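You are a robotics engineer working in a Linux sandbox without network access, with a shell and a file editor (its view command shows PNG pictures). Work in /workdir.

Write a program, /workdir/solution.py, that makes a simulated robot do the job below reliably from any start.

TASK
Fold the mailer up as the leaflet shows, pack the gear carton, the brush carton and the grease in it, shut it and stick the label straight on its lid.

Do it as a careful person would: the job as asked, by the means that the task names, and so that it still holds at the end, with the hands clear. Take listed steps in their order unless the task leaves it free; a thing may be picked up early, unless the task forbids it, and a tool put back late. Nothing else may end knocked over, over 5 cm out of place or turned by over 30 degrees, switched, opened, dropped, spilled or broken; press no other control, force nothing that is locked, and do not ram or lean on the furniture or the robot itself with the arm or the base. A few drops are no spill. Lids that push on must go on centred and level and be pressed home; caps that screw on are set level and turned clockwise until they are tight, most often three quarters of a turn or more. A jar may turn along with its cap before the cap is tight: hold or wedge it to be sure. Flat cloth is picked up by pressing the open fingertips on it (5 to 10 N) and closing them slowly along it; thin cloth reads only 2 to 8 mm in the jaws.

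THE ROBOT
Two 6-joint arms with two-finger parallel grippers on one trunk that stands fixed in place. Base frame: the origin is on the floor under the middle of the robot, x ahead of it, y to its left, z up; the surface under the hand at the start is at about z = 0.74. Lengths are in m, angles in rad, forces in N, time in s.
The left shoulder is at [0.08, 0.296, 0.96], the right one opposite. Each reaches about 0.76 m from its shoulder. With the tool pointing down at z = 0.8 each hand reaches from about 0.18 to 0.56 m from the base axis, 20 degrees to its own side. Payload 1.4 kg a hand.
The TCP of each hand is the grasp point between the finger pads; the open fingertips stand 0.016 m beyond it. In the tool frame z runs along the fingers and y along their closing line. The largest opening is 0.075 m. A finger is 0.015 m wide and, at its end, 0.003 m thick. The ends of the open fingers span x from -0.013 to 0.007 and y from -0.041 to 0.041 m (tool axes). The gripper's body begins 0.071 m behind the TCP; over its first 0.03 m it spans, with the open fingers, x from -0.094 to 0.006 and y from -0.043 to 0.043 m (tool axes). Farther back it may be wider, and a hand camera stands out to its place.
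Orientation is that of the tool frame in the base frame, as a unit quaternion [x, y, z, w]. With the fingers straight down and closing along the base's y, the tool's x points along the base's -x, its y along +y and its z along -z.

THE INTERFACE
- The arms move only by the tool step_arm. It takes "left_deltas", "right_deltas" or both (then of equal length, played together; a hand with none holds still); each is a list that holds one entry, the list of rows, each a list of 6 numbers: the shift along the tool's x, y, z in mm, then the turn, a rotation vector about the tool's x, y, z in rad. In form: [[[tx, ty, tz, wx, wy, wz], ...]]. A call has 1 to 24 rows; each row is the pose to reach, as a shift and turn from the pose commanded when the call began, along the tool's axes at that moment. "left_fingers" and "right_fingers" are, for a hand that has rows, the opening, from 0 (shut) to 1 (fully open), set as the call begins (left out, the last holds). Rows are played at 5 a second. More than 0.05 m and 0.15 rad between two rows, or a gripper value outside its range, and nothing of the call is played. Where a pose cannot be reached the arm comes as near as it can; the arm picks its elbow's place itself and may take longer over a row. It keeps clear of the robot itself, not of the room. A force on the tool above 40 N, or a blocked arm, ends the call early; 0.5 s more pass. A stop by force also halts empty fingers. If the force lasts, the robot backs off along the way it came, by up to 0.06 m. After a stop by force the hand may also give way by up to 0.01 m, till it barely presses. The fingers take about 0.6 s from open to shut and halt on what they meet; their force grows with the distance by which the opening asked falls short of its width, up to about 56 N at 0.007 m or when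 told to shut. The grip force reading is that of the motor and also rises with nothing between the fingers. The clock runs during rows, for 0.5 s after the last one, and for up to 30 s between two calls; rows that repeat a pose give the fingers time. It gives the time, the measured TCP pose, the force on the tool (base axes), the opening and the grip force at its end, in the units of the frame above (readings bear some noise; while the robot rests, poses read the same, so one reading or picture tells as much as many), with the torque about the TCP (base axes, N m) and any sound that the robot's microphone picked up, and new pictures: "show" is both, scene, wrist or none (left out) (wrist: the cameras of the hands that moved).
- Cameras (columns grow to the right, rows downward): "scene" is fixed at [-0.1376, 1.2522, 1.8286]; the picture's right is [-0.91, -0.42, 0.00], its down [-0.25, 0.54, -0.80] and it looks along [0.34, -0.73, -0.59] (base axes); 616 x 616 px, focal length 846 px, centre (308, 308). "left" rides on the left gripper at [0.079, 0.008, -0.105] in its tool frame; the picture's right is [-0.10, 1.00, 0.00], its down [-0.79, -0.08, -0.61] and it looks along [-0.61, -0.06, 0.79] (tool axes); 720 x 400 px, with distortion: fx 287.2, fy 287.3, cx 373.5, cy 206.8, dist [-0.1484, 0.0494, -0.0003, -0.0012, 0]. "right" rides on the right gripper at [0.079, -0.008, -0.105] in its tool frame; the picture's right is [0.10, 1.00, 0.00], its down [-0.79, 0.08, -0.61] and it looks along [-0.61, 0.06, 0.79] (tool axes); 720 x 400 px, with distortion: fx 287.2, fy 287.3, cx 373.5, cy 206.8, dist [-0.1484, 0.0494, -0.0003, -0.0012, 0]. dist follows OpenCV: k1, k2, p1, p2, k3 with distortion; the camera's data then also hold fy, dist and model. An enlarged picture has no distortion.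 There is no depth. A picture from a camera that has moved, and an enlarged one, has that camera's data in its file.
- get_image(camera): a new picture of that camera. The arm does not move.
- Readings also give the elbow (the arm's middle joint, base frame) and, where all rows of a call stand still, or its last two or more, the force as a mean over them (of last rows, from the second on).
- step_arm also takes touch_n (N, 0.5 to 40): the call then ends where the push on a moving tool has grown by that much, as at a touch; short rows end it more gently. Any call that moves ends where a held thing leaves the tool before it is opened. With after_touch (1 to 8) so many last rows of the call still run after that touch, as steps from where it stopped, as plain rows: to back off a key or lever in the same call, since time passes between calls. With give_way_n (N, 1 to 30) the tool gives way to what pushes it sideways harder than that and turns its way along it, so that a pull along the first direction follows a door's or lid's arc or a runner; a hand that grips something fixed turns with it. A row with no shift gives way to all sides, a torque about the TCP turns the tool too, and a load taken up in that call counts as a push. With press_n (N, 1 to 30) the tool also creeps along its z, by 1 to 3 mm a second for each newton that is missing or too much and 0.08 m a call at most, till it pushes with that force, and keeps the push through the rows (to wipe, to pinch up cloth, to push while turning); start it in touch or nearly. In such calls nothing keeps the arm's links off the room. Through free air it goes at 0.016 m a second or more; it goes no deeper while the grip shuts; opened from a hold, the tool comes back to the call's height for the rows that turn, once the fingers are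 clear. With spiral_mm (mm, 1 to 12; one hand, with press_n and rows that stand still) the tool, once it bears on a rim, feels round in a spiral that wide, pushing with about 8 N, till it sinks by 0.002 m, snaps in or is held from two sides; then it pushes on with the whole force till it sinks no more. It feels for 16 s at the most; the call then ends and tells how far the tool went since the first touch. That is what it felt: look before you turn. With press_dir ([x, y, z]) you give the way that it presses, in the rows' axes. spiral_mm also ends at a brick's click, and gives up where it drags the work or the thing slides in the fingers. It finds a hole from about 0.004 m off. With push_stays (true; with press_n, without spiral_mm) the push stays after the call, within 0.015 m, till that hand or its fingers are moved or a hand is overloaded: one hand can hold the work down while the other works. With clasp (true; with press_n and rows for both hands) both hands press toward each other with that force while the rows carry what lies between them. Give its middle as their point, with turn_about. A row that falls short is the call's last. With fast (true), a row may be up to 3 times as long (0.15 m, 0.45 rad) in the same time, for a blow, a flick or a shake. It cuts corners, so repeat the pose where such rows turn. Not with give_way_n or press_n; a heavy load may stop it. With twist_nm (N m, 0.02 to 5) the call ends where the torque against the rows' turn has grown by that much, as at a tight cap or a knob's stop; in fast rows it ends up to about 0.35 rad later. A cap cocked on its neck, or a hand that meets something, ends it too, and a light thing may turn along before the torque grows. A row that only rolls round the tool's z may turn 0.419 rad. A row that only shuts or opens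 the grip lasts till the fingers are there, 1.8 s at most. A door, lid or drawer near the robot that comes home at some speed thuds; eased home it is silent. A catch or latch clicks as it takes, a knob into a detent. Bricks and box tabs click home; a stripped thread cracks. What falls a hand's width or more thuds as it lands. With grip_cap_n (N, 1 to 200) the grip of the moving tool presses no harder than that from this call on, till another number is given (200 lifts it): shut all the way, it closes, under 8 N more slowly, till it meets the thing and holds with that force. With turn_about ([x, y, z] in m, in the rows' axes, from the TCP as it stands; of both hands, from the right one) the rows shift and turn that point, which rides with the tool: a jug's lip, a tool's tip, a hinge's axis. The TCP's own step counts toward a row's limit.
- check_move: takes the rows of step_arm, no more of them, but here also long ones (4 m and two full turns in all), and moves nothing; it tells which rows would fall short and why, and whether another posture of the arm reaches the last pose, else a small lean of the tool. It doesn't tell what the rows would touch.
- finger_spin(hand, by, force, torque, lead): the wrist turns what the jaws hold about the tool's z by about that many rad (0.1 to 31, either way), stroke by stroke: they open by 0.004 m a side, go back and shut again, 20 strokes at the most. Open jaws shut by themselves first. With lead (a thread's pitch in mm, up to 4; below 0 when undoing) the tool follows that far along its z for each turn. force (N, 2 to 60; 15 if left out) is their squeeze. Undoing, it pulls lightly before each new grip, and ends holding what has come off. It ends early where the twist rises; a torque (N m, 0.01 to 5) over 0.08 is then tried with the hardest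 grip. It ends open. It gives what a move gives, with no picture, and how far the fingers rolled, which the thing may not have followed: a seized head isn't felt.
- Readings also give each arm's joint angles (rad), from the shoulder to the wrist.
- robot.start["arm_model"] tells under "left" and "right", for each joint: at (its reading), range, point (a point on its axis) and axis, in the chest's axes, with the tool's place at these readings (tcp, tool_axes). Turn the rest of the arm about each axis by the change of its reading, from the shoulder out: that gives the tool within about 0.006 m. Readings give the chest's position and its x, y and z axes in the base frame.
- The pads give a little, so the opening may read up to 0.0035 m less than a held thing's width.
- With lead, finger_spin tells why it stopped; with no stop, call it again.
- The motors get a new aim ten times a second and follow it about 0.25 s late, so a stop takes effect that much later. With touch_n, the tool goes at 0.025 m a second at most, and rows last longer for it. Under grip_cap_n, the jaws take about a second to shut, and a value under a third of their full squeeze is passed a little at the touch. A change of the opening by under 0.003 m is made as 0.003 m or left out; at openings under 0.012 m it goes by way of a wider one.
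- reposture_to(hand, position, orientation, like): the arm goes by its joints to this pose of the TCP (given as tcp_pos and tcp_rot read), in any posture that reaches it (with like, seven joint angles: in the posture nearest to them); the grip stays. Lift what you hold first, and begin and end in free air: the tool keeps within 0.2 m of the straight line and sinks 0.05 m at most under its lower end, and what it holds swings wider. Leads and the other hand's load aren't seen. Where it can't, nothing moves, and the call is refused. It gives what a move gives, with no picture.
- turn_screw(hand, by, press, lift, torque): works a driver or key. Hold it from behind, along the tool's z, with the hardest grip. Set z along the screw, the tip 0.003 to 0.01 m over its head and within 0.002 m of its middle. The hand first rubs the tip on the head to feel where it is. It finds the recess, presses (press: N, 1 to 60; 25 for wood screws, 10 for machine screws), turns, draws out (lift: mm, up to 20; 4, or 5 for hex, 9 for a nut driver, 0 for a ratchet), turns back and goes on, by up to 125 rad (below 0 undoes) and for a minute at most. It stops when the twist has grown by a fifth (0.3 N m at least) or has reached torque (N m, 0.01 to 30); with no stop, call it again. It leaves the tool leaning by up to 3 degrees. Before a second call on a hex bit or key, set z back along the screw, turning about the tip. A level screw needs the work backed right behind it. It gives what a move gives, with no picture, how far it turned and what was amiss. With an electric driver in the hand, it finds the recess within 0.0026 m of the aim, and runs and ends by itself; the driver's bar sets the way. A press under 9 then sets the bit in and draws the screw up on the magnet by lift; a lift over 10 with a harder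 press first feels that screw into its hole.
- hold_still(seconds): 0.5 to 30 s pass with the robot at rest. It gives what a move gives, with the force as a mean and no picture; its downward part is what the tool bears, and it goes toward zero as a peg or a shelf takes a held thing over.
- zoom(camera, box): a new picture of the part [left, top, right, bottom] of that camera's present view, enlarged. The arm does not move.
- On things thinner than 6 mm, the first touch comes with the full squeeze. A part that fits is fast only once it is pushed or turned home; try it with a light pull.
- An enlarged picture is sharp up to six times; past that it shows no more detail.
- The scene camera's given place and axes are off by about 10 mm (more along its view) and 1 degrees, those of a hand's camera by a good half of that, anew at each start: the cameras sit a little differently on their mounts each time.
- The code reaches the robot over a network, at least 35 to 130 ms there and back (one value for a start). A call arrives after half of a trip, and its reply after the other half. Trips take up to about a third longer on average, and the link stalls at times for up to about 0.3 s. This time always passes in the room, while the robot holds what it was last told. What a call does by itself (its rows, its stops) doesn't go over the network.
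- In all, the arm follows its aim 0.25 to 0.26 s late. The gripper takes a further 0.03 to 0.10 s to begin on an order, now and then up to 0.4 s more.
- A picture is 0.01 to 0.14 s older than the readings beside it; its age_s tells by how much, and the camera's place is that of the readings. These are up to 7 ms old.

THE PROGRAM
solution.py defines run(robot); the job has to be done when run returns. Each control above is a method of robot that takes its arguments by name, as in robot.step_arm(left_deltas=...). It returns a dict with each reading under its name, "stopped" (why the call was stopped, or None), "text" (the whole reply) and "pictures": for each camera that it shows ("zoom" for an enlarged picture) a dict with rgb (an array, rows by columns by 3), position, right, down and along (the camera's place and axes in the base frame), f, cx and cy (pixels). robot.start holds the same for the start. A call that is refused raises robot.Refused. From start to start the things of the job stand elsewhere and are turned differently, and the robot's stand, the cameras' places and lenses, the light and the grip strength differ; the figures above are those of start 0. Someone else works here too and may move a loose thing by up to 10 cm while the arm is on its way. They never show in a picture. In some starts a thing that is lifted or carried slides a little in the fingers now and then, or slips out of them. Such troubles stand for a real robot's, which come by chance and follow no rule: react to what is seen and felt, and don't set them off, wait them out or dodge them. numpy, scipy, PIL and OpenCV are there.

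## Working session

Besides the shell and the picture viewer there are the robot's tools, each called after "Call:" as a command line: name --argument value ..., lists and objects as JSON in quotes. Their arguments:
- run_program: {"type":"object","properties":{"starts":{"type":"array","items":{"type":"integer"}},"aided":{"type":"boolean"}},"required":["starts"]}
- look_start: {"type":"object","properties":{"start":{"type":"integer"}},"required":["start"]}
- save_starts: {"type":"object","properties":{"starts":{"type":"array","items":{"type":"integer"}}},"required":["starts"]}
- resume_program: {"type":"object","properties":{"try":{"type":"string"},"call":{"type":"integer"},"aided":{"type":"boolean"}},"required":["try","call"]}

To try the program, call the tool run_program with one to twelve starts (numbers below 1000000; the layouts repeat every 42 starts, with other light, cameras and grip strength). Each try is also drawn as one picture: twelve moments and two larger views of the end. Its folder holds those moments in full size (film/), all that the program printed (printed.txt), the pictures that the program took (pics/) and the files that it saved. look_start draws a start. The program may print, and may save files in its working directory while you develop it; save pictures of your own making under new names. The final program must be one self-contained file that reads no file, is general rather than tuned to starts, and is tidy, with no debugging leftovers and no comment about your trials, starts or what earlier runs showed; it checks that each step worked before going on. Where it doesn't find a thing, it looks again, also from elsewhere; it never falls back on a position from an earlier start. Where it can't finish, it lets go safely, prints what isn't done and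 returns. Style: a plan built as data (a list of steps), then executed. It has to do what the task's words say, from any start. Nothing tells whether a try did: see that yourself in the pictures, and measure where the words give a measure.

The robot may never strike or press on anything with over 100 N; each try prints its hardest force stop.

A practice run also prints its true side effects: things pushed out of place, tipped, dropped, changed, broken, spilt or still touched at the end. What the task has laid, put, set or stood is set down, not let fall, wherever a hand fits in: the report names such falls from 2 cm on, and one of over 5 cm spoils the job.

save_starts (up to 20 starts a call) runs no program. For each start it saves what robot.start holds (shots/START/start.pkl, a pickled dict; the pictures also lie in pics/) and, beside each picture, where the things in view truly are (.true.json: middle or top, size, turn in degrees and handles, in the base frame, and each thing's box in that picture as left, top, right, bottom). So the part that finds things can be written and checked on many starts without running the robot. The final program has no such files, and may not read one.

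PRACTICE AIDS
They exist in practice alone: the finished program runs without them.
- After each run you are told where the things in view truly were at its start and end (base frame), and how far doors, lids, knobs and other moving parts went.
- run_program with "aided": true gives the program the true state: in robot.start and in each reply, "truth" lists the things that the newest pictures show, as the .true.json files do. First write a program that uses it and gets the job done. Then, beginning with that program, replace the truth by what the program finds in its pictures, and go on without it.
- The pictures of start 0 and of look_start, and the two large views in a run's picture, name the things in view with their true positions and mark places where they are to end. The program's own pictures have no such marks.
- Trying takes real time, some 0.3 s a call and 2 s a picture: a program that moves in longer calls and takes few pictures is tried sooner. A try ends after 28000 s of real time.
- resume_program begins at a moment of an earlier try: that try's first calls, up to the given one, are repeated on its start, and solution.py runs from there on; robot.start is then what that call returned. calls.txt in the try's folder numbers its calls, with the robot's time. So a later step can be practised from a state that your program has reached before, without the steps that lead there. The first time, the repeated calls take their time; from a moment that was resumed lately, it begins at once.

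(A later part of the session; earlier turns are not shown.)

```bash
cd /workdir; cat src/g_moves.py
```

```text
# ---------------------------------------------------------------- folding the walls

def over_finger(under, away, then):
    """The holder lifts its end of the blank, a finger goes under it, and the floor is pressed on the bench again."""
    grip, lean = BRIDGES[0].tip, hinge(np.array([-0.215, 0, 0]), [0, 1, 0], -5.7 * DEG)
    brace = then[1] * [-1, -1, 0]
    return [Move({WORKER: [raised(away, 80), raised(away, 25)]}, fingers={WORKER: 0.0}), Move({HOLDER: grip}, rest=0),
            Move({HOLDER: lean @ grip}, 0.005, lean=lean, span=Bridge.span),
            Move({WORKER: [away, under]}, 0.007),
            Move({HOLDER: [(grip, brace), (grip, brace + press(11))], WORKER: then}, 0.004, lean=np.eye(4))]


def lift_front_moves(angles, peak=78):
    """The finger wedges the wall up by its edge; twice, since a fresh crease is stiff."""
    contact = ("front", (62, -104), (62, -113), {0: (90, 25, -38)})
    path = arc(angles, "front", contact, 28, peak, 3.0, 2.0)
    back = slack(arc(angles, "front", contact, peak - 6, spring_back(peak) - 15))
    under = shifted(path[0][0], 0, -7, 0)
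    away = shifted(under, 0, -22, 0)
    lift = over_finger(under, away, path[0])
    return lift + [Move({WORKER: path[1:]}, 0.006, card={"front": 40}, dwell=1), Move({WORKER: back + [away]}, 0.01)] \
        + lift[1:] + [Move({WORKER: path[1:]}, 0.006, card={"front": peak}, dwell=1),
                      Move({WORKER: back + [shifted(back[-1], 0, -15, 50)]}, 0.012, card={"front": spring_back(peak)})]


def front_moves(angles, peak=148):
    """The finger's flank pushes the wall's edge until the wall is steep, then the fingertips press it down."""
    contact = ("front", (45, -104), (45, -113), {30: (90, 30, -22), 100: (90, 30, -5)})
    path = arc(angles, "front", contact, angles["front"], peak, 2.6, 3.0)
    first = shifted(path[0][0], 0, -8, -2)
    back = slack(arc(angles, "front", contact, peak - 6, spring_back(peak) - 15))
    return [Move({WORKER: [raised(first, 70), raised(first, 8), first]}, fingers={WORKER: 0.0}),
            Move({WORKER: [path[0][0]] + path[:2]}, 0.005), Move({WORKER: path[2:4]}, 0.006),
            Move({WORKER: path[4:8]}, 0.006, card={"front": 85}),
            Move({WORKER: path[8:]}, 0.007, card={"front": peak}, exact=True, dwell=3),
            Move({WORKER: back + [raised(back[-1], 50)]}, 0.015, card={"front": spring_back(peak)})]


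BACK_STANCES = {27: (0, 10, 55), 90: (30, 10, 30), 150: (50, 0, 20)}
TUCK_CONTACT = ("tuck", (55, 242), (77, 242), BACK_STANCES)


def lifting_tuck(angles, last, x=55, inward=0.7):
    """Path that swings the back wall up by the tuck flap, with a push that keeps the finger under the flap.
    The steeper the flap, the lower the fingertips aim, so that its round corner stays above them."""
    path = []
    for back in np.linspace(angles["back"], last, int(np.ceil((last - angles["back"]) / 8)) + 1):
        y = np.interp(back, (27, 60), (241, 228))
        path += arc({**angles, "lid": 9}, "back", ("tuck", (x, y), (77, y), BACK_STANCES), back, back, 1.2)
    return [(tip, push + [-inward, 0, 0]) for tip, push in path]


def lift_back_moves(angles, peak=65):
    under = hand_at(62, 242, 6, BACK_STANCES[27])
    back = slack(arc(angles, "back", TUCK_CONTACT, peak, spring_back(peak) - 14))
    return over_finger(under, shifted(under, 38, 0, 0), (under, np.array([-0.7, 0, 0.5]))) \
        + [Move({WORKER: lifting_tuck({**angles, "back": 4}, peak)}, 0.014, card={"back": peak}, dwell=1),
           Move({WORKER: back + [shifted(back[-1], 50, 0, 15)]}, 0.025, card={"back": spring_back(peak)})]


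def back_moves(angles, peak=150):
    """The finger lifts the tuck flap from its side, slides down the lid and presses the wall."""
    now, stances = angles["back"], BACK_STANCES
    wall = ("back", (50, 102), (50, 102), stances)
    first = arc(angles, "back", TUCK_CONTACT, now - 7, now - 7)[0][0]
    away = shifted(first, 62, 0, 3)
    rise = lifting_tuck({**angles, "back": min(now, 55)}, 90, 36, 0.5)
    over = [arc({**angles, "lid": 3}, "back", ("lid", (50, y), (82, 222), stances), angle, angle, force)[0]
            for y, angle, force in ((185, 112, 1.0), (170, 124, 1.1), (145, 130, 1.4), (120, 133, 2.0))]
    over += arc(angles, "back", wall, 135, 135, 3.0) + arc(angles, "back", wall, peak, peak, 14)
    back = slack(arc(angles, "back", wall, peak - 6, 125))
    back += slack(arc(angles, "back", ("lid", (50, 185), (82, 222), stances), 112, spring_back(peak) - 15))
    return [Move({WORKER: [raised(away, 60), away, first]}, fingers={WORKER: 0.0}),
            Move({WORKER: rise[:3]}, 0.012), Move({WORKER: rise[3:5]}, 0.012), Move({WORKER: rise[5:]}, 0.016, card={"back": 92}),
            Move({WORKER: over[:-1]}, 0.014, card={"back": 140}),
            Move({WORKER: over[-1]}, 0.014, card={"back": peak}, dwell=3),
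            Move({WORKER: back}, 0.02, card={"back": spring_back(peak)}, rest=0),
            Move({WORKER: shifted(back[-1], 60, 0, 20)}, 0.02)]


def ear_moves(angles, end, peak=161):
    """Push an ear round from its outer face, far enough for it to spring back to square."""
    ear, sign = f"right {end} ear", 1 if end == "back" else -1
    stances = {0: (0, 30, 40), 70: (0, 32, 30), 120: (0, 45, 30)} if end == "back" else {0: (100, 45, 0)}
    contact = (ear, (133, 78 * sign), (133, 92 * sign), stances)
    path = arc(angles, ear, contact, angles[ear], peak, 1.0)
    back = slack(arc(angles, ear, contact, peak - 8, 135 if end == "back" else spring_back(peak) - 25))
    first = shifted(path[0][0], 0, 9 * sign, 0)
    if end == "back":
        way_in = [shifted(first, 60, -25, 70), shifted(first, 45, 0, 25), shifted(first, 25, 0, 3)]
    else:
        way_in = [raised(first, 70)]
    return [Move({WORKER: way_in + [first]}, 0.02, fingers={WORKER: 0.0}),
            Move({WORKER: path}, 0.008, card={ear: peak}, exact=True, dwell=2),
            Move({WORKER: back + [raised(back[-1], 55)]}, 0.012,
                 card={"right front ear": angles["right front ear"], ear: spring_back(peak)})]


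def square_back_moves(angles, peak=93):
    """Folding the ears leaves the back wall leaning; a push on the lid's wing stands it up again."""
    contact = ("right wing", (115, 178), (130, 178), {0: (10, 25, 48)})
    path = arc({**angles, "lid": 6, "right wing": 6}, "back", contact, angles["back"], peak, 0.8)
    first = slack(arc(angles, "back", contact, angles["back"] - 8, angles["back"] - 8))[0]
    last = slack(arc(angles, "back", contact, 76, 76))[0]
    return [Move({WORKER: [shifted(first, 60, -50, 30), shifted(first, 45, 0, 15), first]}, fingers={WORKER: 0.0}),
            Move({WORKER: path}, 0.014, card={"back": peak}, exact=True),
            Move({WORKER: [last, shifted(last, 50, 0, 15)]}, 0.012, card={"back": 87})]


SIDE_CONTACT = ("right inner", (190, -10), (212, -10), {15: (0, 25, 40), 50: (0, 30, 42), 90: (0, 38, 22)})
ROLLED = {"right outer": 90, "right top": 82, "right inner": 98}
LOCKED = {**ROLLED, "right front ear": 90, "right back ear": 90}


def raise_side_moves(angles):
    """The holder tips the box back so that a finger gets under the side flap's end and swings it upright."""
    grip, give = WALL_PINCH.tip, 0 if angles["left inner"] > 45 else 12
    tipped = [tilted(HALF_DEPTH, -24 * share) @ hinge(np.array([0, -HALF_DEPTH * MM, 0]), [1, 0, 0], give * share * DEG) @ grip
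              for share in (0, 0.5, 1)]
    path = arc(angles, "right outer", SIDE_CONTACT, 14, 97, 0.9, 0.4)
    back = slack(arc(angles, "right outer", SIDE_CONTACT, 85, 35))
    under = hand_at(198, -26, 7, (0, 25, 42))
    away = shifted(under, 36, 0, 0)
    return [Move({WORKER: [raised(away, 100), raised(away, 50)]}, fingers={WORKER: 0.0}),
            Move({HOLDER: tipped}, 0.006, lean=tilted(HALF_DEPTH, -24)),
            Move({WORKER: [away, under]}, 0.01),
            Move({HOLDER: [tipped[2], tipped[1], raised(grip, 2)], WORKER: [under, raised(under, 5), path[0]]}, 0.005,
                 card={"right outer": 14}, lean=np.eye(4)),
            Move({HOLDER: (grip, press(8))}),
            Move({WORKER: path}, 0.014, card={"right outer": 97}, dwell=2),
            Move({WORKER: back + [shifted(back[-1], 15, 0, 60)]}, 0.025, card={"right outer": 50})]


def astride(width):
    return hand_at(96.5 - width / 2, -6, 20, (0, 38, 0), (3, 0))


def rolled(roll):
    top = min(0.7 * roll, 88)
    return {"right outer": 91, "right top": top, "right inner": roll - top}


def rolling(roll, width=52, reach=191):
    """One open fingertip on the inner wall, which is rolled over by so many degrees."""
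    frame = panel_frames(rolled(roll))["right inner"]
    x, _, z = apply(frame, np.array([reach, 0, -1.4]) * MM) / MM + [0, 0, 1.4]
    tip = hand_at(x + np.interp(roll, (60, 110), (2.5, 0)), -6, z, (0, 38, np.interp(roll, (0, 70), (22, 0))), (3, width / 2))
    return tip, np.interp(roll, (0, 40), (1, 2.2)) * frame[:3, 2] if roll < 125 else press(2.5)


def roll_flap_moves(angles):
    """One finger stands the side flap up and rolls its inner wall over."""
    roll = angles["right top"] + angles["right inner"]
    if roll < 30:
        rise = arc({**angles, **rolled(0)}, "right outer", SIDE_CONTACT, min(angles["right outer"], 55) - 7, 91, 0.8)
    else:
        rise = arc(angles, "right outer", SIDE_CONTACT[:3] + ({0: (0, 38, 10)},), min(angles["right outer"], 80) - 7, 91, 0.8)
    rise = [(tip @ pose([0, -0.026, 0]), push) for tip, push in rise]
    first, rolls = rise[0][0], np.linspace(10 if roll < 30 else roll, 100, 10)
    return [Move({WORKER: [shifted(first, 45, 0, 45), shifted(first, 25, 0, 15), first]}, fingers={WORKER: 0.052}, grip_cap_n=200),
            Move({WORKER: rise}, 0.014, card={"right outer": 91})] \
        + [Move({WORKER: [rolling(roll) for roll in part]}, 0.007, card=rolled(part[-1])) for part in (rolls[:5], rolls[5:])]


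def catch_roll_moves(angles):
    """A rolled wall that has sprung open is stood up from outside, with the other finger beyond its edge."""
    def outside(outer):
        x, _, z = apply(panel_frames({"right outer": outer})["right outer"], np.array([142, 0, -1.4]) * MM) / MM
        return hand_at(x + 8 * np.cos(outer * DEG), -6, z, (0, 38, 0), (3, -37))

    now = min(angles["right outer"], 90)
    first = shifted(outside(now), 4, 0, 0)
    return [Move({WORKER: [raised(first, 60), first]}, 0.012, {WORKER: 0.074}, grip_cap_n=200),
            Move({WORKER: [(outside(outer), np.array([-1.2, 0, 0])) for outer in np.linspace(now, 91, 5)]}, 0.006, card=rolled(117)),
            Move({WORKER: shifted(outside(91), 7, 0, 0)}, 0.003, {WORKER: 0.06})]


def lock_side_moves(angles):
    """The fingers shut on the rolled wall till its tabs stand in their slots, then press on its top till they click."""
    roll, grip = angles["right top"] + angles["right inner"], astride(12)
    top = hand_at(87.5, 0, 62, (0, 38, 0), CORNER)
    if angles["right outer"] > 80 and roll > 160:
        moves = [Move({WORKER: [raised(grip, 95), raised(grip, 50)]}, fingers={WORKER: 0.036}, grip_cap_n=200),
                 Move({WORKER: grip}, 0.008)]
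    else:
        moves = roll_flap_moves(angles) if roll < 95 else catch_roll_moves(angles)
        moves += [Move({WORKER: rolling(*stage)}, 0.005, {WORKER: stage[1] * MM})
                  for stage in ((120, 48, 195), (138, 42, 200), (152, 36, 206))]
        moves += [Move({WORKER: (astride(27), press(1))}, 0.003, {WORKER: 0.027})]
    return moves + [Move({WORKER: (astride(19), press(1))}, 0.003, {WORKER: 0.019}, ROLLED),
                    Move({WORKER: astride(14)}, 0.003, {WORKER: 0.014}, clicks=2),
                    Move({WORKER: (grip, press(2))}, fingers={WORKER: 0.0}, clicks=2, grip_cap_n=20, rest=4),
                    Move({WORKER: grip}, fingers={WORKER: 0.024}, grip_cap_n=200, rest=2),
                    Move({WORKER: raised(grip, 54)}, 0.015),
                    Move({WORKER: raised(top, 8)}, 0.005, {WORKER: 0.003}, exact=True, clicks=2, rest=3),
                    Move({WORKER: top}, 0.003, clicks=2)] \
        + [Move({WORKER: (top, press(force))}, 0.005, clicks=2, rest=2) for force in (6, 11, 16)] \
        + [Move({WORKER: [raised(top, 4), raised(top, 50)]}, 0.02)]


# ---------------------------------------------------------------- packing

def opening_for(width):
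    return min(width + 0.032, 0.075)


def hover_move(grasp, width):
    return Move({WORKER: raised(grasp, 70)}, fingers={WORKER: opening_for(width)}, grip_cap_n=200, rest=2)


def pick_moves(grasp, width):
    return [Move({WORKER: raised(grasp, 35)}, rest=0), Move({WORKER: grasp}, 0.008),
            Move({WORKER: grasp}, fingers={WORKER: 0.0}, span=(width - 0.007, width + 0.003), grip_cap_n=18, rest=6),
            Move({WORKER: [raised(grasp, 15), raised(grasp, 35)]}, 0.015, span=(width - 0.007, width + 0.003), carrying=True)]


def put_moves(grasp, width, rise):
    return [Move({WORKER: [raised(grasp, rise), raised(grasp, 15)]}, 0.02, carrying=True),
            Move({WORKER: (grasp, press(1))}, 0.004, carrying=True),
            Move({WORKER: grasp}, fingers={WORKER: width + 0.008}, grip_cap_n=200, rest=2),
            Move({WORKER: [raised(grasp, 25), raised(grasp, max(rise, 60))]}, 0.015)]


# ---------------------------------------------------------------- wings, tuck flap and lid

def wing_moves(angles, peak=152):
    """Push a wing round from behind, far enough for it to spring back to about square."""
    wing = "right wing"
    contact = (wing, (121, 181), (130, 181), {0: (90, 45, 0), 90: (75, 45, -12), 150: (55, 50, -15)})
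    path = arc(angles, wing, contact, angles[wing], peak, 1.8)
    back = slack(arc(angles, wing, contact, peak - 8, spring_back(peak) - 25))
    first = shifted(path[0][0], 0, 10, 0)
    return [Move({WORKER: [shifted(first, 60, -30, 20), shifted(first, 45, 0, 10), first]}, 0.02, {WORKER: 0.0}),
            Move({WORKER: path}, 0.008, card={wing: peak}, exact=True, dwell=2),
            Move({WORKER: back + [shifted(back[-1], 50, -20, 20)]}, 0.012, card={wing: spring_back(peak)})]


def bend_tuck_moves(angles, peak=74):
    rest = spring_back(peak)
    return [Move({HOLDER: [(TUCK_PINCH.bent(bend), press(3)) for bend in np.linspace(0, peak, 9)]}, 0.012,
                 card={"tuck": peak}, dwell=2),
            Move({HOLDER: [TUCK_PINCH.bent(bend) for bend in np.linspace(peak, rest, 5)]}, 0.012, card={"tuck": rest})]


def on_tuck(angles, lid, tuck, force=0.0):
    """The worker's fingertips on the tuck flap's face; the push has a part toward the crease, to hold the lid up."""
    frame = panel_frames({**angles, "lid": lid, "tuck": tuck})["tuck"]
    tip = behind(frame, "tuck", (0, 255), (0, 275), (75, 50, -15))
    return tip, force * (frame[:3, 2] - frame[:3, 1] * max(0.0, np.cos(tuck * DEG)))


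def lower_lid_moves(angles):
    """Swing the lid down far enough for it to spring back to half open."""
    now = angles["tuck"]
    first = on_tuck(angles, angles["lid"] - 4, now)[0]
    down = [on_tuck(angles, lid, now + lid / 6, 0.3 + lid / 110) for lid in np.linspace(angles["lid"], 76, 9)]
    up = [on_tuck(angles, lid, now)[0] for lid in (66, 55, 42, 34)]
    return [Move({WORKER: [shifted(first, 110, 0, 25), shifted(first, 30, 0, 20), first]}, 0.02, {WORKER: 0.0}),
            Move({WORKER: down}, 0.014, card={"lid": 76}, dwell=1),
            Move({WORKER: up + [shifted(up[-1], 20, -45, 0)]}, 0.014, card={"lid": 41})]


def curl_tuck_moves(angles, peak=136):
    """The shut fingers' flaring flank pushes the tuck flap's edge toward the lid's hinge, which bends the flap under."""
    def on_edge(lid, tuck, roll, force=0.0):
        _, y, z = apply(panel_frames({**angles, "lid": lid, "tuck": tuck})["tuck"], [0, 0.2755, 0]) / MM
        return hand_at(-14, y - 12 + roll / 2, z - 22, (90, 40, -roll)), force * unit(np.array([0, HALF_DEPTH - y, WALL - z]))

    path = [on_edge(*stage) for stage in np.linspace((angles["lid"], angles["tuck"], 6, 0.8), (40, 110, 6, 2.8), 9)]
    deep = [on_edge(*stage) for stage in np.linspace((39, 118, 9, 2.9), (33, peak, 19, 3.2), 4)]
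    back = slack([on_edge(*stage) for stage in ((36, 120, 10), (38, 100, 6), (38, spring_back(peak) - 8, 6))])
    first = shifted(path[0][0], 0, -12, 8)
    return [Move({WORKER: [raised(first, 40), first]}, 0.015, {WORKER: 0.0}),
            Move(BACKSTOP.bracing(path[:5]), 0.005), Move(BACKSTOP.bracing(path[5:]), 0.005, card={"tuck": 110}),
            Move(BACKSTOP.bracing(deep), 0.005, card={"lid": 33, "tuck": peak}, dwell=1),
            Move(BACKSTOP.bracing(back + [shifted(back[-1], 0, -12, 0), shifted(back[-1], 0, -12, 55)]), 0.01,
                 card={"lid": 38, "tuck": spring_back(peak)})]


def tuck_in_moves(angles, peak=117):
    """One fingertip on the flap's face takes the lid down and curls the flap; the other then sinks the lid,
    so that the flap goes in behind the front wall."""
    def leading(y, z, width=54, roll=18):
        return hand_at(12, y, z, (88, 40, -roll), (CORNER[0], width / 2))

    def curling(lid, tuck, force=0.0, down=0.0):
        face = panel_frames({**angles, "lid": lid, "tuck": tuck})["tuck"]
        _, y, z = apply(face, [0, 0.265, -CARD / 2]) / MM
        return leading(y, z + 1.4), force * face[:3, 2] + press(down)

    lid, now = angles["lid"], angles["tuck"]
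    low, first = min(lid + 16, 58), curling(lid - 4, now)[0]
    dip = [curling(*stage) for stage in ((lid, now, 0.3), ((lid + low) / 2, now + 2, 1.0), (low, now + 12, 1.7))]
    curl = [curling(*stage) for stage in np.linspace((low, now + 24, 2.1, 0.4), (55, peak, 2.4, 1.4), 3)]
    moves = [Move({WORKER: [shifted(first, 0, -10, 20), first]}, 0.012, {WORKER: 0.054}),
             Move(BACKSTOP.bracing(dip), 0.005),
             Move(BACKSTOP.bracing(curl), 0.005, card={"lid": 55, "tuck": peak}, firm=True)]
    for y, z, width, roll, forth, down in ((-44, 70, 53, 17, 1.6, 3), (-47, 64, 51, 15, 1.0, 4.2), (-55, 63, 48, 12, 0.4, 4.2)):
        last = leading(y + 0.6 * (peak - 117), z, width, roll), np.array([0, forth, -down])
        moves.append(Move(BACKSTOP.bracing(last), 0.003, {WORKER: width * MM}, firm=True))
    last = leading(-70, 60, 48, 10)
    return moves + [Move(BACKSTOP.bracing((last, press(3))), 0.003, card={"lid": 78, "tuck": 94}),
                    Move({WORKER: [last, raised(last, 20), shifted(last, 0, -10, 60)]}, 0.008)]


def press_lid_moves(angles):
    contact = ("lid", (0, 208), (0, 208), {0: (60, 35, -10)})
    path = arc({**angles, "tuck": 95}, "lid", contact, angles["lid"] - 6, 90, 2.0)
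    return [Move({WORKER: [shifted(path[0][0], 0, -45, 15), raised(path[0][0], 15)]}, 0.02, {WORKER: 0.0}),
            Move({WORKER: path}, 0.005, card={"lid": 91, "tuck": 88}), Move({WORKER: (path[-1][0], press(5))}, 0.005, dwell=2),
            Move({WORKER: [path[-1][0], raised(path[-1][0], 40)]}, 0.008)]


# ---------------------------------------------------------------- the label
# Label frame: origin in the middle of the end that stands out over the feeder, y along the label, z up.

LABEL_WIDTH, LABEL_LENGTH = 0.056, 0.080
LID_TOP = pose([0, 0, 57.2 * MM], turn([2.2 * DEG, 0, 0]))
LABEL_MIDDLE = 20.7


def label_pinch(reach, rise, slope, skew):
    """Fingertip pose in the label frame: so far in from the end and so high (mm), pointing down the slope."""
    return pose(np.array([0, reach, rise]) * MM, hand_axes(90, skew, slope - 90))


def take_label_moves(slope, skew):
    pinch = label_pinch(15, 2, slope, skew)
    away = shifted(pinch, 0, -30, 0)
    return [Move({WORKER: [raised(away, 30), away]}, fingers={WORKER: 0.024}, grip_cap_n=200),
            Move({WORKER: pinch}, 0.005),
            Move({WORKER: pinch}, fingers={WORKER: 0.0}, rest=5),
            Move({WORKER: shifted(pinch, 0, 0, 15)}, 0.003),
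            Move({WORKER: shifted(pinch, 0, 10, 40)}, 0.004),
            Move({WORKER: shifted(pinch, 0, 10, 85)}, 0.005)]


def lay_label_moves(place, skew, free=69.0, slope=48):
    """Set the label's far end down, lower the rest about it and draw the lower finger out from under it."""
    def holding(angle, *shift):
        at = label_pinch(80 - free * np.cos(angle * DEG) + (slope - angle) / 40, free * np.sin(angle * DEG), slope - 3, skew)
        return place @ (shifted(at @ pose([0, -0.005, 0]), *shift) if shift else at)

    touch = holding(slope + 2)
    return [Move({WORKER: [raised(touch, 30), raised(touch, 10)]}, 0.02, carrying=True),
            Move({WORKER: [holding(angle) for angle in np.linspace(slope + 2, 5, 7)]}, 0.003, carrying=True),
            Move({WORKER: holding(5, 0, 0, 0)}, fingers={WORKER: 0.01}, rest=2),
            Move({WORKER: holding(5, 0, -12, -1)}, 0.002), Move({WORKER: holding(5, 0, -30, 0)}, 0.003),
            Move({WORKER: holding(5, 0, -35, 50)}, 0.02)]


def smooth_label_moves(place):
    """Dab the label down from its far end to its near end."""
    tips = [pose(apply(place, [0, y * MM, 0])) @ hand_at(0, 0, 1.4, (0, 15, 0), CORNER) for y in (72, 56, 40, 24, 7)]
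    moves = [Move({WORKER: raised(tips[0], 40)}, fingers={WORKER: 0.028})]
    for tip in tips:
        moves += [Move({WORKER: raised(tip, 10)}, 0.02, rest=0), Move({WORKER: [tip, (tip, press(4))]}, 0.005),
                  Move({WORKER: [tip, raised(tip, 10)]}, 0.01, rest=0)]
    return moves + [Move({WORKER: raised(tips[-1], 50)})]
```

```bash
cd /workdir; cat src/h_rehearse.py src/hh_grasp.py src/j_pilot.py
```

```text
# ---------------------------------------------------------------- rehearsing moves
# A margin is the least clearance (m) that moves keep from everything, joints' ends included; below 0 they can't be made.

AMPLE = 0.022
FLOOR_CORNERS = np.array([(x, y, 0) for x in (-80, 80) for y in (-52, 52)]) * MM


def _card_points(spacing=6.0):
    points = {}
    for name, (*_, outline) in PANELS.items():
        low, high = np.min(outline, 0), np.max(outline, 0)
        grid = np.mgrid[low[0] + 3:high[0]:spacing, low[1] + 3:high[1]:spacing].reshape(2, -1).T
        flat = np.vstack([grid[_inside(outline, grid)], outline, _edge_samples(outline, 4.0)[0]])
        points[name] = np.c_[flat, np.zeros(len(flat))] * MM
    return points


CARD_POINTS = _card_points()


def card_blocks(angles, box=np.eye(4)):
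    return [Block(box @ frame, CARD_POINTS[name].min(0) - UP * CARD / 2, CARD_POINTS[name].max(0) + UP * CARD / 2)
            for name, frame in panel_frames(angles).items()]


def penalty(margin):
    return np.where(margin > 0, (1 - np.minimum(margin, AMPLE) / AMPLE) ** 2, np.inf)


class Thing:
    """Something on the bench, with its frame in the middle of its underside."""

    def __init__(self, frame, size):
        self.frame, self.size = frame, np.array(size)

    @property
    def block(self):
        return Block(self.frame, self.size * [-0.5, -0.5, 0], self.size * [0.5, 0.5, 1])

    @property
    def outline(self):
        corners = np.array([(-1, -1), (1, -1), (1, 1), (-1, 1)]) * self.size[:2] / 2
        points = np.vstack([corners, _edge_samples(corners, 0.015)[0]])
        return apply(self.frame, np.c_[points, np.zeros(len(points))])


class Stand:
    """The robot's column, which card that juts out over the bench's edge can meet."""
    size = np.array([0.17, 0.17, 0.05])
    outline = np.array([(0.088 * np.cos(angle), 0.088 * np.sin(angle), BENCH) for angle in np.linspace(-1.6, 1.6, 17)])


class Room:
    """The arms and what stands round them."""

    def __init__(self, arms):
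        self.arms = arms
        self.edge, self.leaflet, self.feeder, self.label, self.items = 0.0, None, None, None, {}
        self.box, self.angles = None, {name: 0.0 for name in CREASES}

    @property
    def blocks(self):
        blocks = TRUNK + ([self.feeder.block] if self.feeder else [])
        if self.leaflet:
            depth, length, height = self.leaflet.size
            foot = self.leaflet.frame @ pose([-depth / 2, 0, 0], turn([0, 20 * DEG, 0]))
            blocks = blocks + [Block(foot, (0, -length / 2, 0), (depth, length / 2, height))]
        return blocks

    @property
    def fixtures(self):
        return [thing for thing in (self.feeder, self.leaflet, Stand) if thing]

    @property
    def loose_blocks(self):
        card = card_blocks(self.angles, self.box) if self.box is not None else []
        return [block for block in card if block.top > BENCH + 0.008] + [item.block for item in self.items.values()]

    def gaps(self, balls):
        """How clear of the room an arm stands; the fingers may come down to the bench."""
        above = (balls[:, :ARM_BALLS + len(PALM), 2] - balls[:, :ARM_BALLS + len(PALM), 3]).min(1) - BENCH + 0.008
        return np.minimum(least_gaps(self.blocks, balls[:, 2:]), above)

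    def postures(self, name, tips):
        """Joints for fingertip poses, with their margin to the joints' ends."""
        arm = self.arms[name]
        q = arm.linkage.joints(tips)
        return q, 0.15 * (arm.linkage.leeway(q - arm.errors[:6]) - 0.07)


class Rehearsal:
    """Moves laid out as snapshots, to be tried with the box at many places at once."""
    CELL, HALF = 0.003, 130

    def __init__(self, moves, angles=None, support=FLOOR_CORNERS):
        self.shots, self.support, self.fields, self.start, self.grace = [], [support], {}, angles, 0.0
        tips, widths, lean = {}, {}, np.eye(4)
        for move in moves:
            count = max(len(path) for path in move.paths.values())
            widths, before, leant = {**widths, **move.fingers}, angles, lean
            angles, lean = angles and {**angles, **move.card}, lean if move.lean is None else move.lean
            for k in range(count):
                share = (k + 1) / count
                tips = {**tips, **{name: path[min(k, len(path) - 1)][0] for name, path in move.paths.items()}}
                if self.differs(tips, 0.008 if k == count - 1 else 0.025):
                    shape = angles and {name: before[name] + share * (angles[name] - before[name]) for name in angles}
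                    self.shots.append((tips, widths, shape, blend(leant, lean, share)))
            self.support += [tip[:3, 3] for path in move.paths.values() for tip, push in path if tip[2, 3] < 0.01 and push[2] < -4]
        self.support, self.end = np.vstack(self.support), angles

    def differs(self, tips, least):
        last = self.shots[-1][0] if self.shots else {}
        return any(name not in last or np.abs(tip - last[name]).max(0) @ [0.04, 0.04, 0.04, 1] > least for name, tip in tips.items())

    def margins(self, room, boxes):
        """The margins with the box frame at each of these poses, loose things aside."""
        margin = ((boxes[:, 0, :3] @ self.support.T).min(1) + boxes[:, 0, 3] - room.edge + 0.012) if self.end else np.ones(len(boxes))
        shots = [self.shots[k] for k in sorted(range(len(self.shots)), key=lambda k: k % 4)]
        tests = [partial(self.reach_margins, room, shot[0]) for shot in shots]
        tests += [partial(self.footprint_margins, thing) for thing in room.fixtures if self.end]
        for test in tests + [partial(self.bulk_margins, room, *shot) for shot in shots]:
            alive = np.flatnonzero(margin > 0)
            if len(alive):
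                margin[alive] = np.minimum(margin[alive], test(boxes[alive]))
        return margin

    @staticmethod
    def reach_margins(room, tips, boxes):
        return np.min([room.postures(name, boxes @ tip)[1] for name, tip in tips.items()], 0)

    @staticmethod
    def bulk_margins(room, tips, widths, shape, lean, boxes):
        blocks = [block for block in card_blocks(shape, lean) if block.top > 0.03] if shape else []
        gaps, arms = [], []
        for name, tip in tips.items():
            linkage = room.arms[name].linkage
            balls = linkage.balls(linkage.joints(boxes @ tip), hand_balls(widths.get(name, 0.0)))
            wrist = balls[:, 4:ARM_BALLS].copy()
            wrist[..., :3] = (wrist[..., :3] - boxes[:, None, :3, 3]) @ boxes[:, :3, :3]
            gaps += [room.gaps(balls), least_gaps(blocks, wrist)]
            arms.append(balls[:, 3:])
        if len(arms) == 2:
            gaps += [ball_gaps(a[:, :ARM_BALLS - 3], b) for a, b in (arms, arms[::-1])]
        return np.min(gaps, 0)

    def footprint_margins(self, thing, boxes):
        """Margins between a thing on the bench and all that the card and the hands sweep at its height."""
        height = min(thing.size[2], 0.08) + 0.008
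        key = round(height, 2)
        if key not in self.fields:
            free = np.ones((2 * self.HALF,) * 2, np.uint8)
            for tips, widths, shape, lean in self.shots:
                for name, frame in (panel_frames(shape) if shape else {}).items():
                    points = apply(lean @ frame, CARD_POINTS[name])
                    free[self.cells(*points[points[:, 2] < height, :2].T)] = 0
                for name, tip in tips.items():
                    balls = placed(hand_balls(widths.get(name, 0.0)), tip[None, :3, 3], tip[None, :3, :3])[0]
                    balls = balls[balls[:, 2] - balls[:, 3] < height]
                    for row, column, radius in zip(*self.cells(*balls[:, :2].T), balls[:, 3] / self.CELL + 1.5):
                        cv2.circle(free, (int(column), int(row)), int(radius), 0, -1)
            free = cv2.morphologyEx(free, cv2.MORPH_OPEN, np.ones((3, 3), np.uint8))
            self.fields[key] = (cv2.distanceTransform(free, cv2.DIST_L2, 5) - 1.5) * self.CELL
        places = (thing.outline @ [1, 1j, 0] - (boxes[:, :2, 3] @ [1, 1j])[:, None]) * (boxes[:, 0, :2] @ [1, 1j])[:, None]
        return self.fields[key][self.cells(places.real, places.imag)].min(1) + self.grace

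    def excuse(self, room):
        """Let the mailer come as near to the fixtures as it already lies."""
        self.grace = np.clip(0.004 - min(self.footprint_margins(thing, room.box[None])[0] for thing in room.fixtures), 0, 0.012)

    def cells(self, x, y):
        return tuple(np.clip(v / self.CELL + self.HALF + 0.5, 0, 2 * self.HALF - 1).astype(int) for v in (y, x))


# ---------------------------------------------------------------- gripping the items and the label

PACKER, LABELLER, PACK_PITCH = "left", "right", 20
Grasp = namedtuple("Grasp", "hand tip width skew")
Pinch = namedtuple("Pinch", "cast slope skew")


def item_grasps(hand, size, packing):
    """Grasps in an item's frame. To go into the box, a carton is gripped by its ends.
    The jaws may come at its sides askew: it turns square to them as they shut."""
    facings = range(0, 360, 30) if size[0] == size[1] else (90, 270) if packing else (0, 90, 180, 270)
    leans = [(PACK_PITCH, 0)] if packing else [(-20, 0), (5, 0), (20, 0), (35, 0), (45, 0), (45, 10), (45, -10)]
    return [Grasp(hand, pose(UP * (5 + pitch / 15 + abs(roll) / 5) * MM, hand_axes(facing - 90, pitch, -roll)),
                  size[int(facing % 180 != 90)], flat_pose(0, 0, skew * DEG))
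            for facing in facings for pitch, roll in leans
            for skew in ((0,) if size[0] == size[1] or facing % 180 else (0, -25, 25))]


def grasp_margins(room, name, grasp, places, boxes, angles):
    """The margins of a grasp for each of these places of the item and each of these poses of the mailer."""
    margins = np.ones((len(places), len(boxes)))
    others = [item.block for other, item in room.items.items() if other != name]
    card = [block for block in card_blocks(angles) if block.top > 0.008]
    for rise in (0, 70):
        q, leeway = room.postures(grasp.hand, raised(places @ grasp.tip, rise))
        margins = np.minimum(margins, leeway[:, None])
        alive = margins.max(1) > 0
        if alive.any():
            balls = room.arms[grasp.hand].linkage.balls(q[alive], hand_balls(opening_for(grasp.width)))
            local = np.repeat(balls[:, None, 4:], len(boxes), 1)
            local[..., :3] = (local[..., :3] - boxes[:, None, :3, 3]) @ boxes[:, :3, :3]
            to_card = least_gaps(card, local.reshape(-1, *local.shape[2:])).reshape(-1, len(boxes))
            to_room = np.minimum(room.gaps(balls), 2 * least_gaps(others, balls))
            margins[alive] = np.minimum(np.minimum(margins[alive], to_card), to_room[:, None])
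    return margins


def packing_margins(room, name, places, boxes, angles):
    return np.max([grasp_margins(room, name, grasp, places, boxes, angles)
                   for grasp in item_grasps(PACKER, room.items[name].size, True)], 0)


def picking_margin(room, name, grasp):
    return grasp_margins(room, name, grasp, (room.items[name].frame @ grasp.skew)[None], room.box[None], room.angles)[0, 0]


def side_place(room, name, box, angles, sweeps):
    """A grasp, and a place to take an item to that is clear of the sweeps (rehearsals with poses of the mailer)
    and from which it can be packed with the mailer at this pose and these angles."""
    item = room.items[name]
    grid = np.mgrid[room.edge + 0.06:0.66:0.025, -0.05:0.6:0.025, 0:np.pi:np.pi / 8].reshape(3, -1).T
    places = pose(-UP * CARD / 2) @ flat_poses(grid[grid[:, 0] > 0.23])
    margins = packing_margins(room, name, places, box[None], angles)[:, 0]
    for other, thing in room.items.items():
        if other != name:
            margins = np.minimum(margins, np.linalg.norm(places[:, :2, 3] - thing.frame[:2, 3], axis=1) - 0.085)
    places, margins = places[margins > 0], margins[margins > 0]
    for rehearsal, boxes in sweeps:
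        for local in np.linalg.inv(places) @ boxes[:, None]:
            margins = np.minimum(margins, rehearsal.footprint_margins(Thing(np.eye(4), item.size), local))
    places, margins, best = places[margins > 0], margins[margins > 0], (np.inf, None, None)
    distances = np.linalg.norm(places[:, :2, 3] - item.frame[:2, 3], axis=1)
    for grasp in [grasp for hand in HANDS for grasp in item_grasps(hand, item.size, False)]:
        picking = picking_margin(room, name, grasp)
        if picking > 0 and len(places):
            putting = grasp_margins(room, name, grasp, places, room.box[None], room.angles)[:, 0]
            oddness = abs(heading(grasp.skew)) + 3 * abs(grasp.tip[2, 1]) + max(0.0, grasp.tip[2, 0])
            costs = penalty(picking) + penalty(np.minimum(margins, putting)) + 0.3 * distances + oddness
            best = min(best, (costs.min(), grasp, places[costs.argmin()]), key=lambda way: way[0])
    if best[1] is None:
        raise Failed(f"the {name} can't be gripped where it lies")
    return best[1:]


def label_pinch_for(room):
    """The flattest and straightest pinch with which the hand gets at the label."""
    bare = copy(room)
    bare.feeder = None

    def cost(pinch):
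        margin = Rehearsal(pinch.cast.moves(take_label_moves(pinch.slope, pinch.skew))).margins(bare, room.label[None])[0]
        return 2 * penalty(margin) + ((pinch.slope - 40) / 20) ** 2 + (pinch.skew / 40) ** 2 + 0.05 * (pinch.cast.side < 0)

    return min((Pinch(Cast(LABELLER, side), slope, skew) for side in (1, -1) for slope in (40, 50, 60, 70)
                for skew in (0, -15, -30, -45, 15)), key=cost)


# ---------------------------------------------------------------- through free air

ROOMY = 0.035
JOINT_WEIGHTS = np.array([1.0, 1.0, 0.8, 0.6, 0.6, 0.5])
NO_LOAD = np.zeros((0, 4))
ITEM_LOAD = np.array([(x, y, -5, 14) for x in (-12, 12) for y in (-16, 16)]) * MM
LABEL_LOAD = np.array([(x, 0, z, 14) for x in (-16, 16) for z in (10, 35, 58)]) * MM


def in_wrist_view(cameras, points):
    """For each pose of a hand's camera, which points it sees past its own fingers."""
    local = (points - cameras[:, None, :3, 3]) @ cameras[:, :3, :3]
    x, y = np.moveaxis(local[..., :2] / np.maximum(local[..., 2:], 1e-3), -1, 0)
    return (np.abs(x) < 1.25) & (y > -0.68) & (y < 0.55) & (np.abs(x) > 0.6 * y + 0.03)


class Pilot:
    """Takes the hands from place to place, clear of the room and of each other."""

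    def __init__(self, rig, room, scene_eye):
        self.rig, self.room, self.scene_eye = rig, room, scene_eye
        self.loads, self.ceiling = {name: NO_LOAD for name in HANDS}, BENCH
        self.random = np.random.default_rng(0)

    def bulk(self, name, q=None, width=0.0):
        arm = self.rig.arms[name]
        q, width = (arm.posture[None], arm.width) if q is None else (q, width)
        return arm.linkage.balls(q, np.vstack([hand_balls(width), self.loads[name]]), whole=True)

    def gaps(self, name, q, width=0.0):
        """The least gap to anything in each of these postures."""
        balls = self.bulk(name, q, width)
        lower, upper = balls[:, :-len(UPPER_ARM)], balls[:, -len(UPPER_ARM):]
        over_shoulder = np.linalg.norm(lower[:, ARM_BALLS - 1, :2] - self.rig.arms[name].linkage.foot, axis=1) - 0.08
        return np.min([least_gaps(self.room.blocks + self.room.loose_blocks, lower[:, 2:]),
                       (lower[..., 2] - lower[..., 3]).min(1) - self.ceiling, over_shoulder,
                       ball_gaps(lower[:, 3:], self.bulk(other_hand(name))) - 0.012, ball_gaps(lower[:, ARM_BALLS:], upper)], 0)

    @staticmethod
    def along(corners, count):
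        """Postures at even steps along each of these broken lines."""
        shares = np.linspace(0, corners.shape[1] - 1, count)
        k = np.minimum(shares.astype(int), corners.shape[1] - 2)
        return corners[:, k] + (shares - k)[:, None] * (corners[:, k + 1] - corners[:, k])

    def way(self, name, first, last, width):
        """Corners of a clear and short way between two postures."""
        arm = self.rig.arms[name]
        ends = self.gaps(name, np.array([first, last]), width)
        low = np.min([arm.linkage.low + arm.errors[:6] + [0.15, 0.15, 0.15, 0.15, 0.35, 0.15], first, last], 0)
        high = np.max([arm.linkage.high + arm.errors[:6] - [0.15, 0.15, 0.15, 0.15, 0.35, 0.15], first, last], 0)

        def rate(ways):
            q = self.along(ways, 37)
            gaps = self.gaps(name, q.reshape(-1, 6), width).reshape(len(ways), -1)
            steps = np.linalg.norm(np.diff(q, axis=1) * JOINT_WEIGHTS, axis=2)
            gone = np.c_[np.zeros(len(ways)), steps.cumsum(1)]
            wanted = np.minimum(ROOMY, np.minimum(ends[0] + 0.12 * gone, ends[1] + 0.12 * (gone[:, -1:] - gone)))
            short = np.maximum(wanted - gaps, 0)[:, 1:] / 0.008
            safe = (gaps > np.minimum(0.003, ends.min() - 0.003)).all(1)
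            return gone[:, -1] + (short ** 2 * steps).sum(1) + 5 * ~safe, short.max(1), safe

        ways = np.linspace(first, last, 4)[None]
        for attempt in range(16):
            costs, short, safe = rate(ways)
            k = costs.argmin()
            if safe[k] and (short[k] < (0.6 if attempt < 2 else 1.2) or attempt > 4):
                return ways[k]
            ways = np.repeat(ways[k][None], 48, 0)
            spread = self.random.choice([0.05, 0.12, 0.25, 0.5], (47, 1, 1)) / JOINT_WEIGHTS
            ways[1:, 1:3] += spread * (self.random.normal(size=(47, 1, 6)) + self.random.normal(size=(47, 2, 6))) / 2
            if attempt == 0:
                for row, rise in enumerate((40, 80, 130, 180), 1):
                    ways[row, 1:3] = arm.linkage.joints(raised(arm.linkage.tips(np.array([first, last])), rise))
            ways = np.where(np.isnan(ways), ways[0], ways).clip(low, high)
        raise Failed(f"the {name} hand finds no free way")

    def path(self, name, goal, width):
        """Fingertip poses, a row apart, that lead to the goal."""
        arm = self.rig.arms[name]
        last = arm.linkage.joints(goal[None])[0]
        if not np.isfinite(last).all():
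            raise Failed(f"the {name} hand can't reach {np.round(goal[:3, 3], 3)}")
        first = arm.linkage.joints(arm.aim[None])[0]
        first = first if np.abs(first - arm.posture).max() < 0.3 else arm.posture
        if np.abs(last - first).max() < 0.12:
            return [goal]
        q = self.along(self.way(name, first, last, width)[None], 151)[0]
        tips = arm.linkage.tips(q)
        steps = np.array([twist(inverse(a) @ b) for a, b in zip(tips, tips[1:])])
        rows = np.max([np.linalg.norm(steps[:, :3], axis=1) / 0.034, np.linalg.norm(steps[:, 3:], axis=1) / 0.098,
                       np.abs(np.diff(q, axis=0)).max(1) / 0.14], 0).cumsum()
        marks = np.linspace(0, rows[-1], int(np.ceil(rows[-1])) + 1)[1:-1]
        return [tips[k] for k in np.searchsorted(rows, marks) + 1] + [goal]

    def fly(self, name, goal, width=None, rest=1):
        arm = self.rig.arms[name]
        carrying = len(self.loads[name]) > 0
        fingers = {} if carrying or width is None else {name: width}
        self.rig.move({name: self.path(name, goal, max(arm.width, width or 0.0))}, 0.04, fingers, rest, carrying)

    def hiding(self, name, q, points):
        """The share of these points that the arm hides from the scene camera in each posture."""
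        return balls_hide(self.bulk(name, q), np.tile(self.scene_eye, (len(q), 1)), points).mean(1)

    def effort(self, name, q):
        return np.linalg.norm((q - self.rig.arms[name].posture) * JOINT_WEIGHTS, axis=1)

    def distance_to_box(self, name):
        return np.linalg.norm((self.rig.arms[name].tip - self.room.box)[:3, 3])

    def usable(self, name, tips, gap, most):
        """Some of these poses that the hand can take with this gap to everything, and their postures."""
        q, margin = self.room.postures(name, tips)
        keep = np.flatnonzero(margin > 0.012)[:4 * most]
        keep = keep[self.gaps(name, q[keep]) > gap][:most] if len(keep) else keep
        return tips[keep], q[keep]

    def outlooks(self, name, target, nearest, farthest, most=150):
        """Poses from which the hand's camera looks at a place from all round."""
        count = 3000
        azimuth, roll = self.random.uniform(-np.pi, np.pi, (2, count))
        slant = np.arccos(self.random.uniform(0.55, 1, count))
        axes = turns(2, azimuth) @ turns(1, np.pi - slant) @ turns(2, roll)
        cameras = np.tile(np.eye(4), (count, 1, 1))
        cameras[:, :3, 3] = target - axes[:, :, 2] * self.random.uniform(nearest, farthest, (count, 1))
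        cameras[:, :3, :3] = axes @ turns(0, -self.random.uniform(0.2, 0.4, count))
        arm = self.rig.arms[name]
        return self.usable(name, np.concatenate([arm.aim[None], cameras @ inverse(arm.camera)]), 0.028, most)

    def vantage(self, name, points, nearest, farthest, tried=()):
        """The pose from which the hand's camera sees these points best, while the scene camera sees them too.
        It keeps away from the places that the camera has tried."""
        tips, q = self.outlooks(name, points.mean(0), nearest, farthest)
        if not len(tips):
            raise Failed(f"the {name} hand finds no place to look from")
        cameras = tips @ self.rig.arms[name].camera
        eyes = cameras[:, :3, 3]
        seen = in_wrist_view(cameras, points) & ~balls_hide(self.bulk(other_hand(name)), eyes, points)
        if self.room.box is not None:
            stack = self.room.box @ panel_stack(self.room.angles)
            seen &= np.array([card_hits(stack, eye, points)[1] > -3 * MM for eye in eyes])
        worth = seen.mean(1) - 0.35 * self.hiding(name, q, points) - 0.07 * self.effort(name, q) \
            - 0.6 * np.linalg.norm(eyes - points.mean(0), axis=1) \
            - sum(5 * (0.14 - np.linalg.norm(eyes - eye, axis=1)).clip(0) for eye in tried)
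        best = np.argsort(-worth)[:16]
        direct = self.along(np.stack([np.tile(self.rig.arms[name].posture, (len(best), 1)), q[best]], 1), 10)
        gaps = self.gaps(name, direct.reshape(-1, 6)).reshape(len(best), -1)
        return tips[best[(worth[best] - 8 * (np.minimum(gaps[:, 0], 0.02) - gaps.min(1)).clip(0, 0.04)).argmax()]]

    def berth(self, name):
        """A pose out at the arm's own side that leaves the scene camera its view of the bench."""
        side = self.rig.arms[name].side
        tips = np.array([pose([0.06 + reach * np.cos(swing * DEG), side * (0.3 + reach * np.sin(swing * DEG)), height],
                              tool_axes(side * swing, lean, side * swing))
                         for swing in (55, 70, 85) for reach in (0.22, 0.3, 0.38) for height in (0.9, 0.96) for lean in (0, 25)])
        tips, q = self.usable(name, tips, 0.03, len(tips))
        bench = np.array([(x, y, BENCH + 0.04) for x in np.linspace(0.26, 0.6, 8) for y in np.linspace(-0.35, 0.4, 16)])
        return tips[(self.hiding(name, q, bench) + 0.02 * np.abs(q[:, 0] - LEVEL[0])).argmin()]
```

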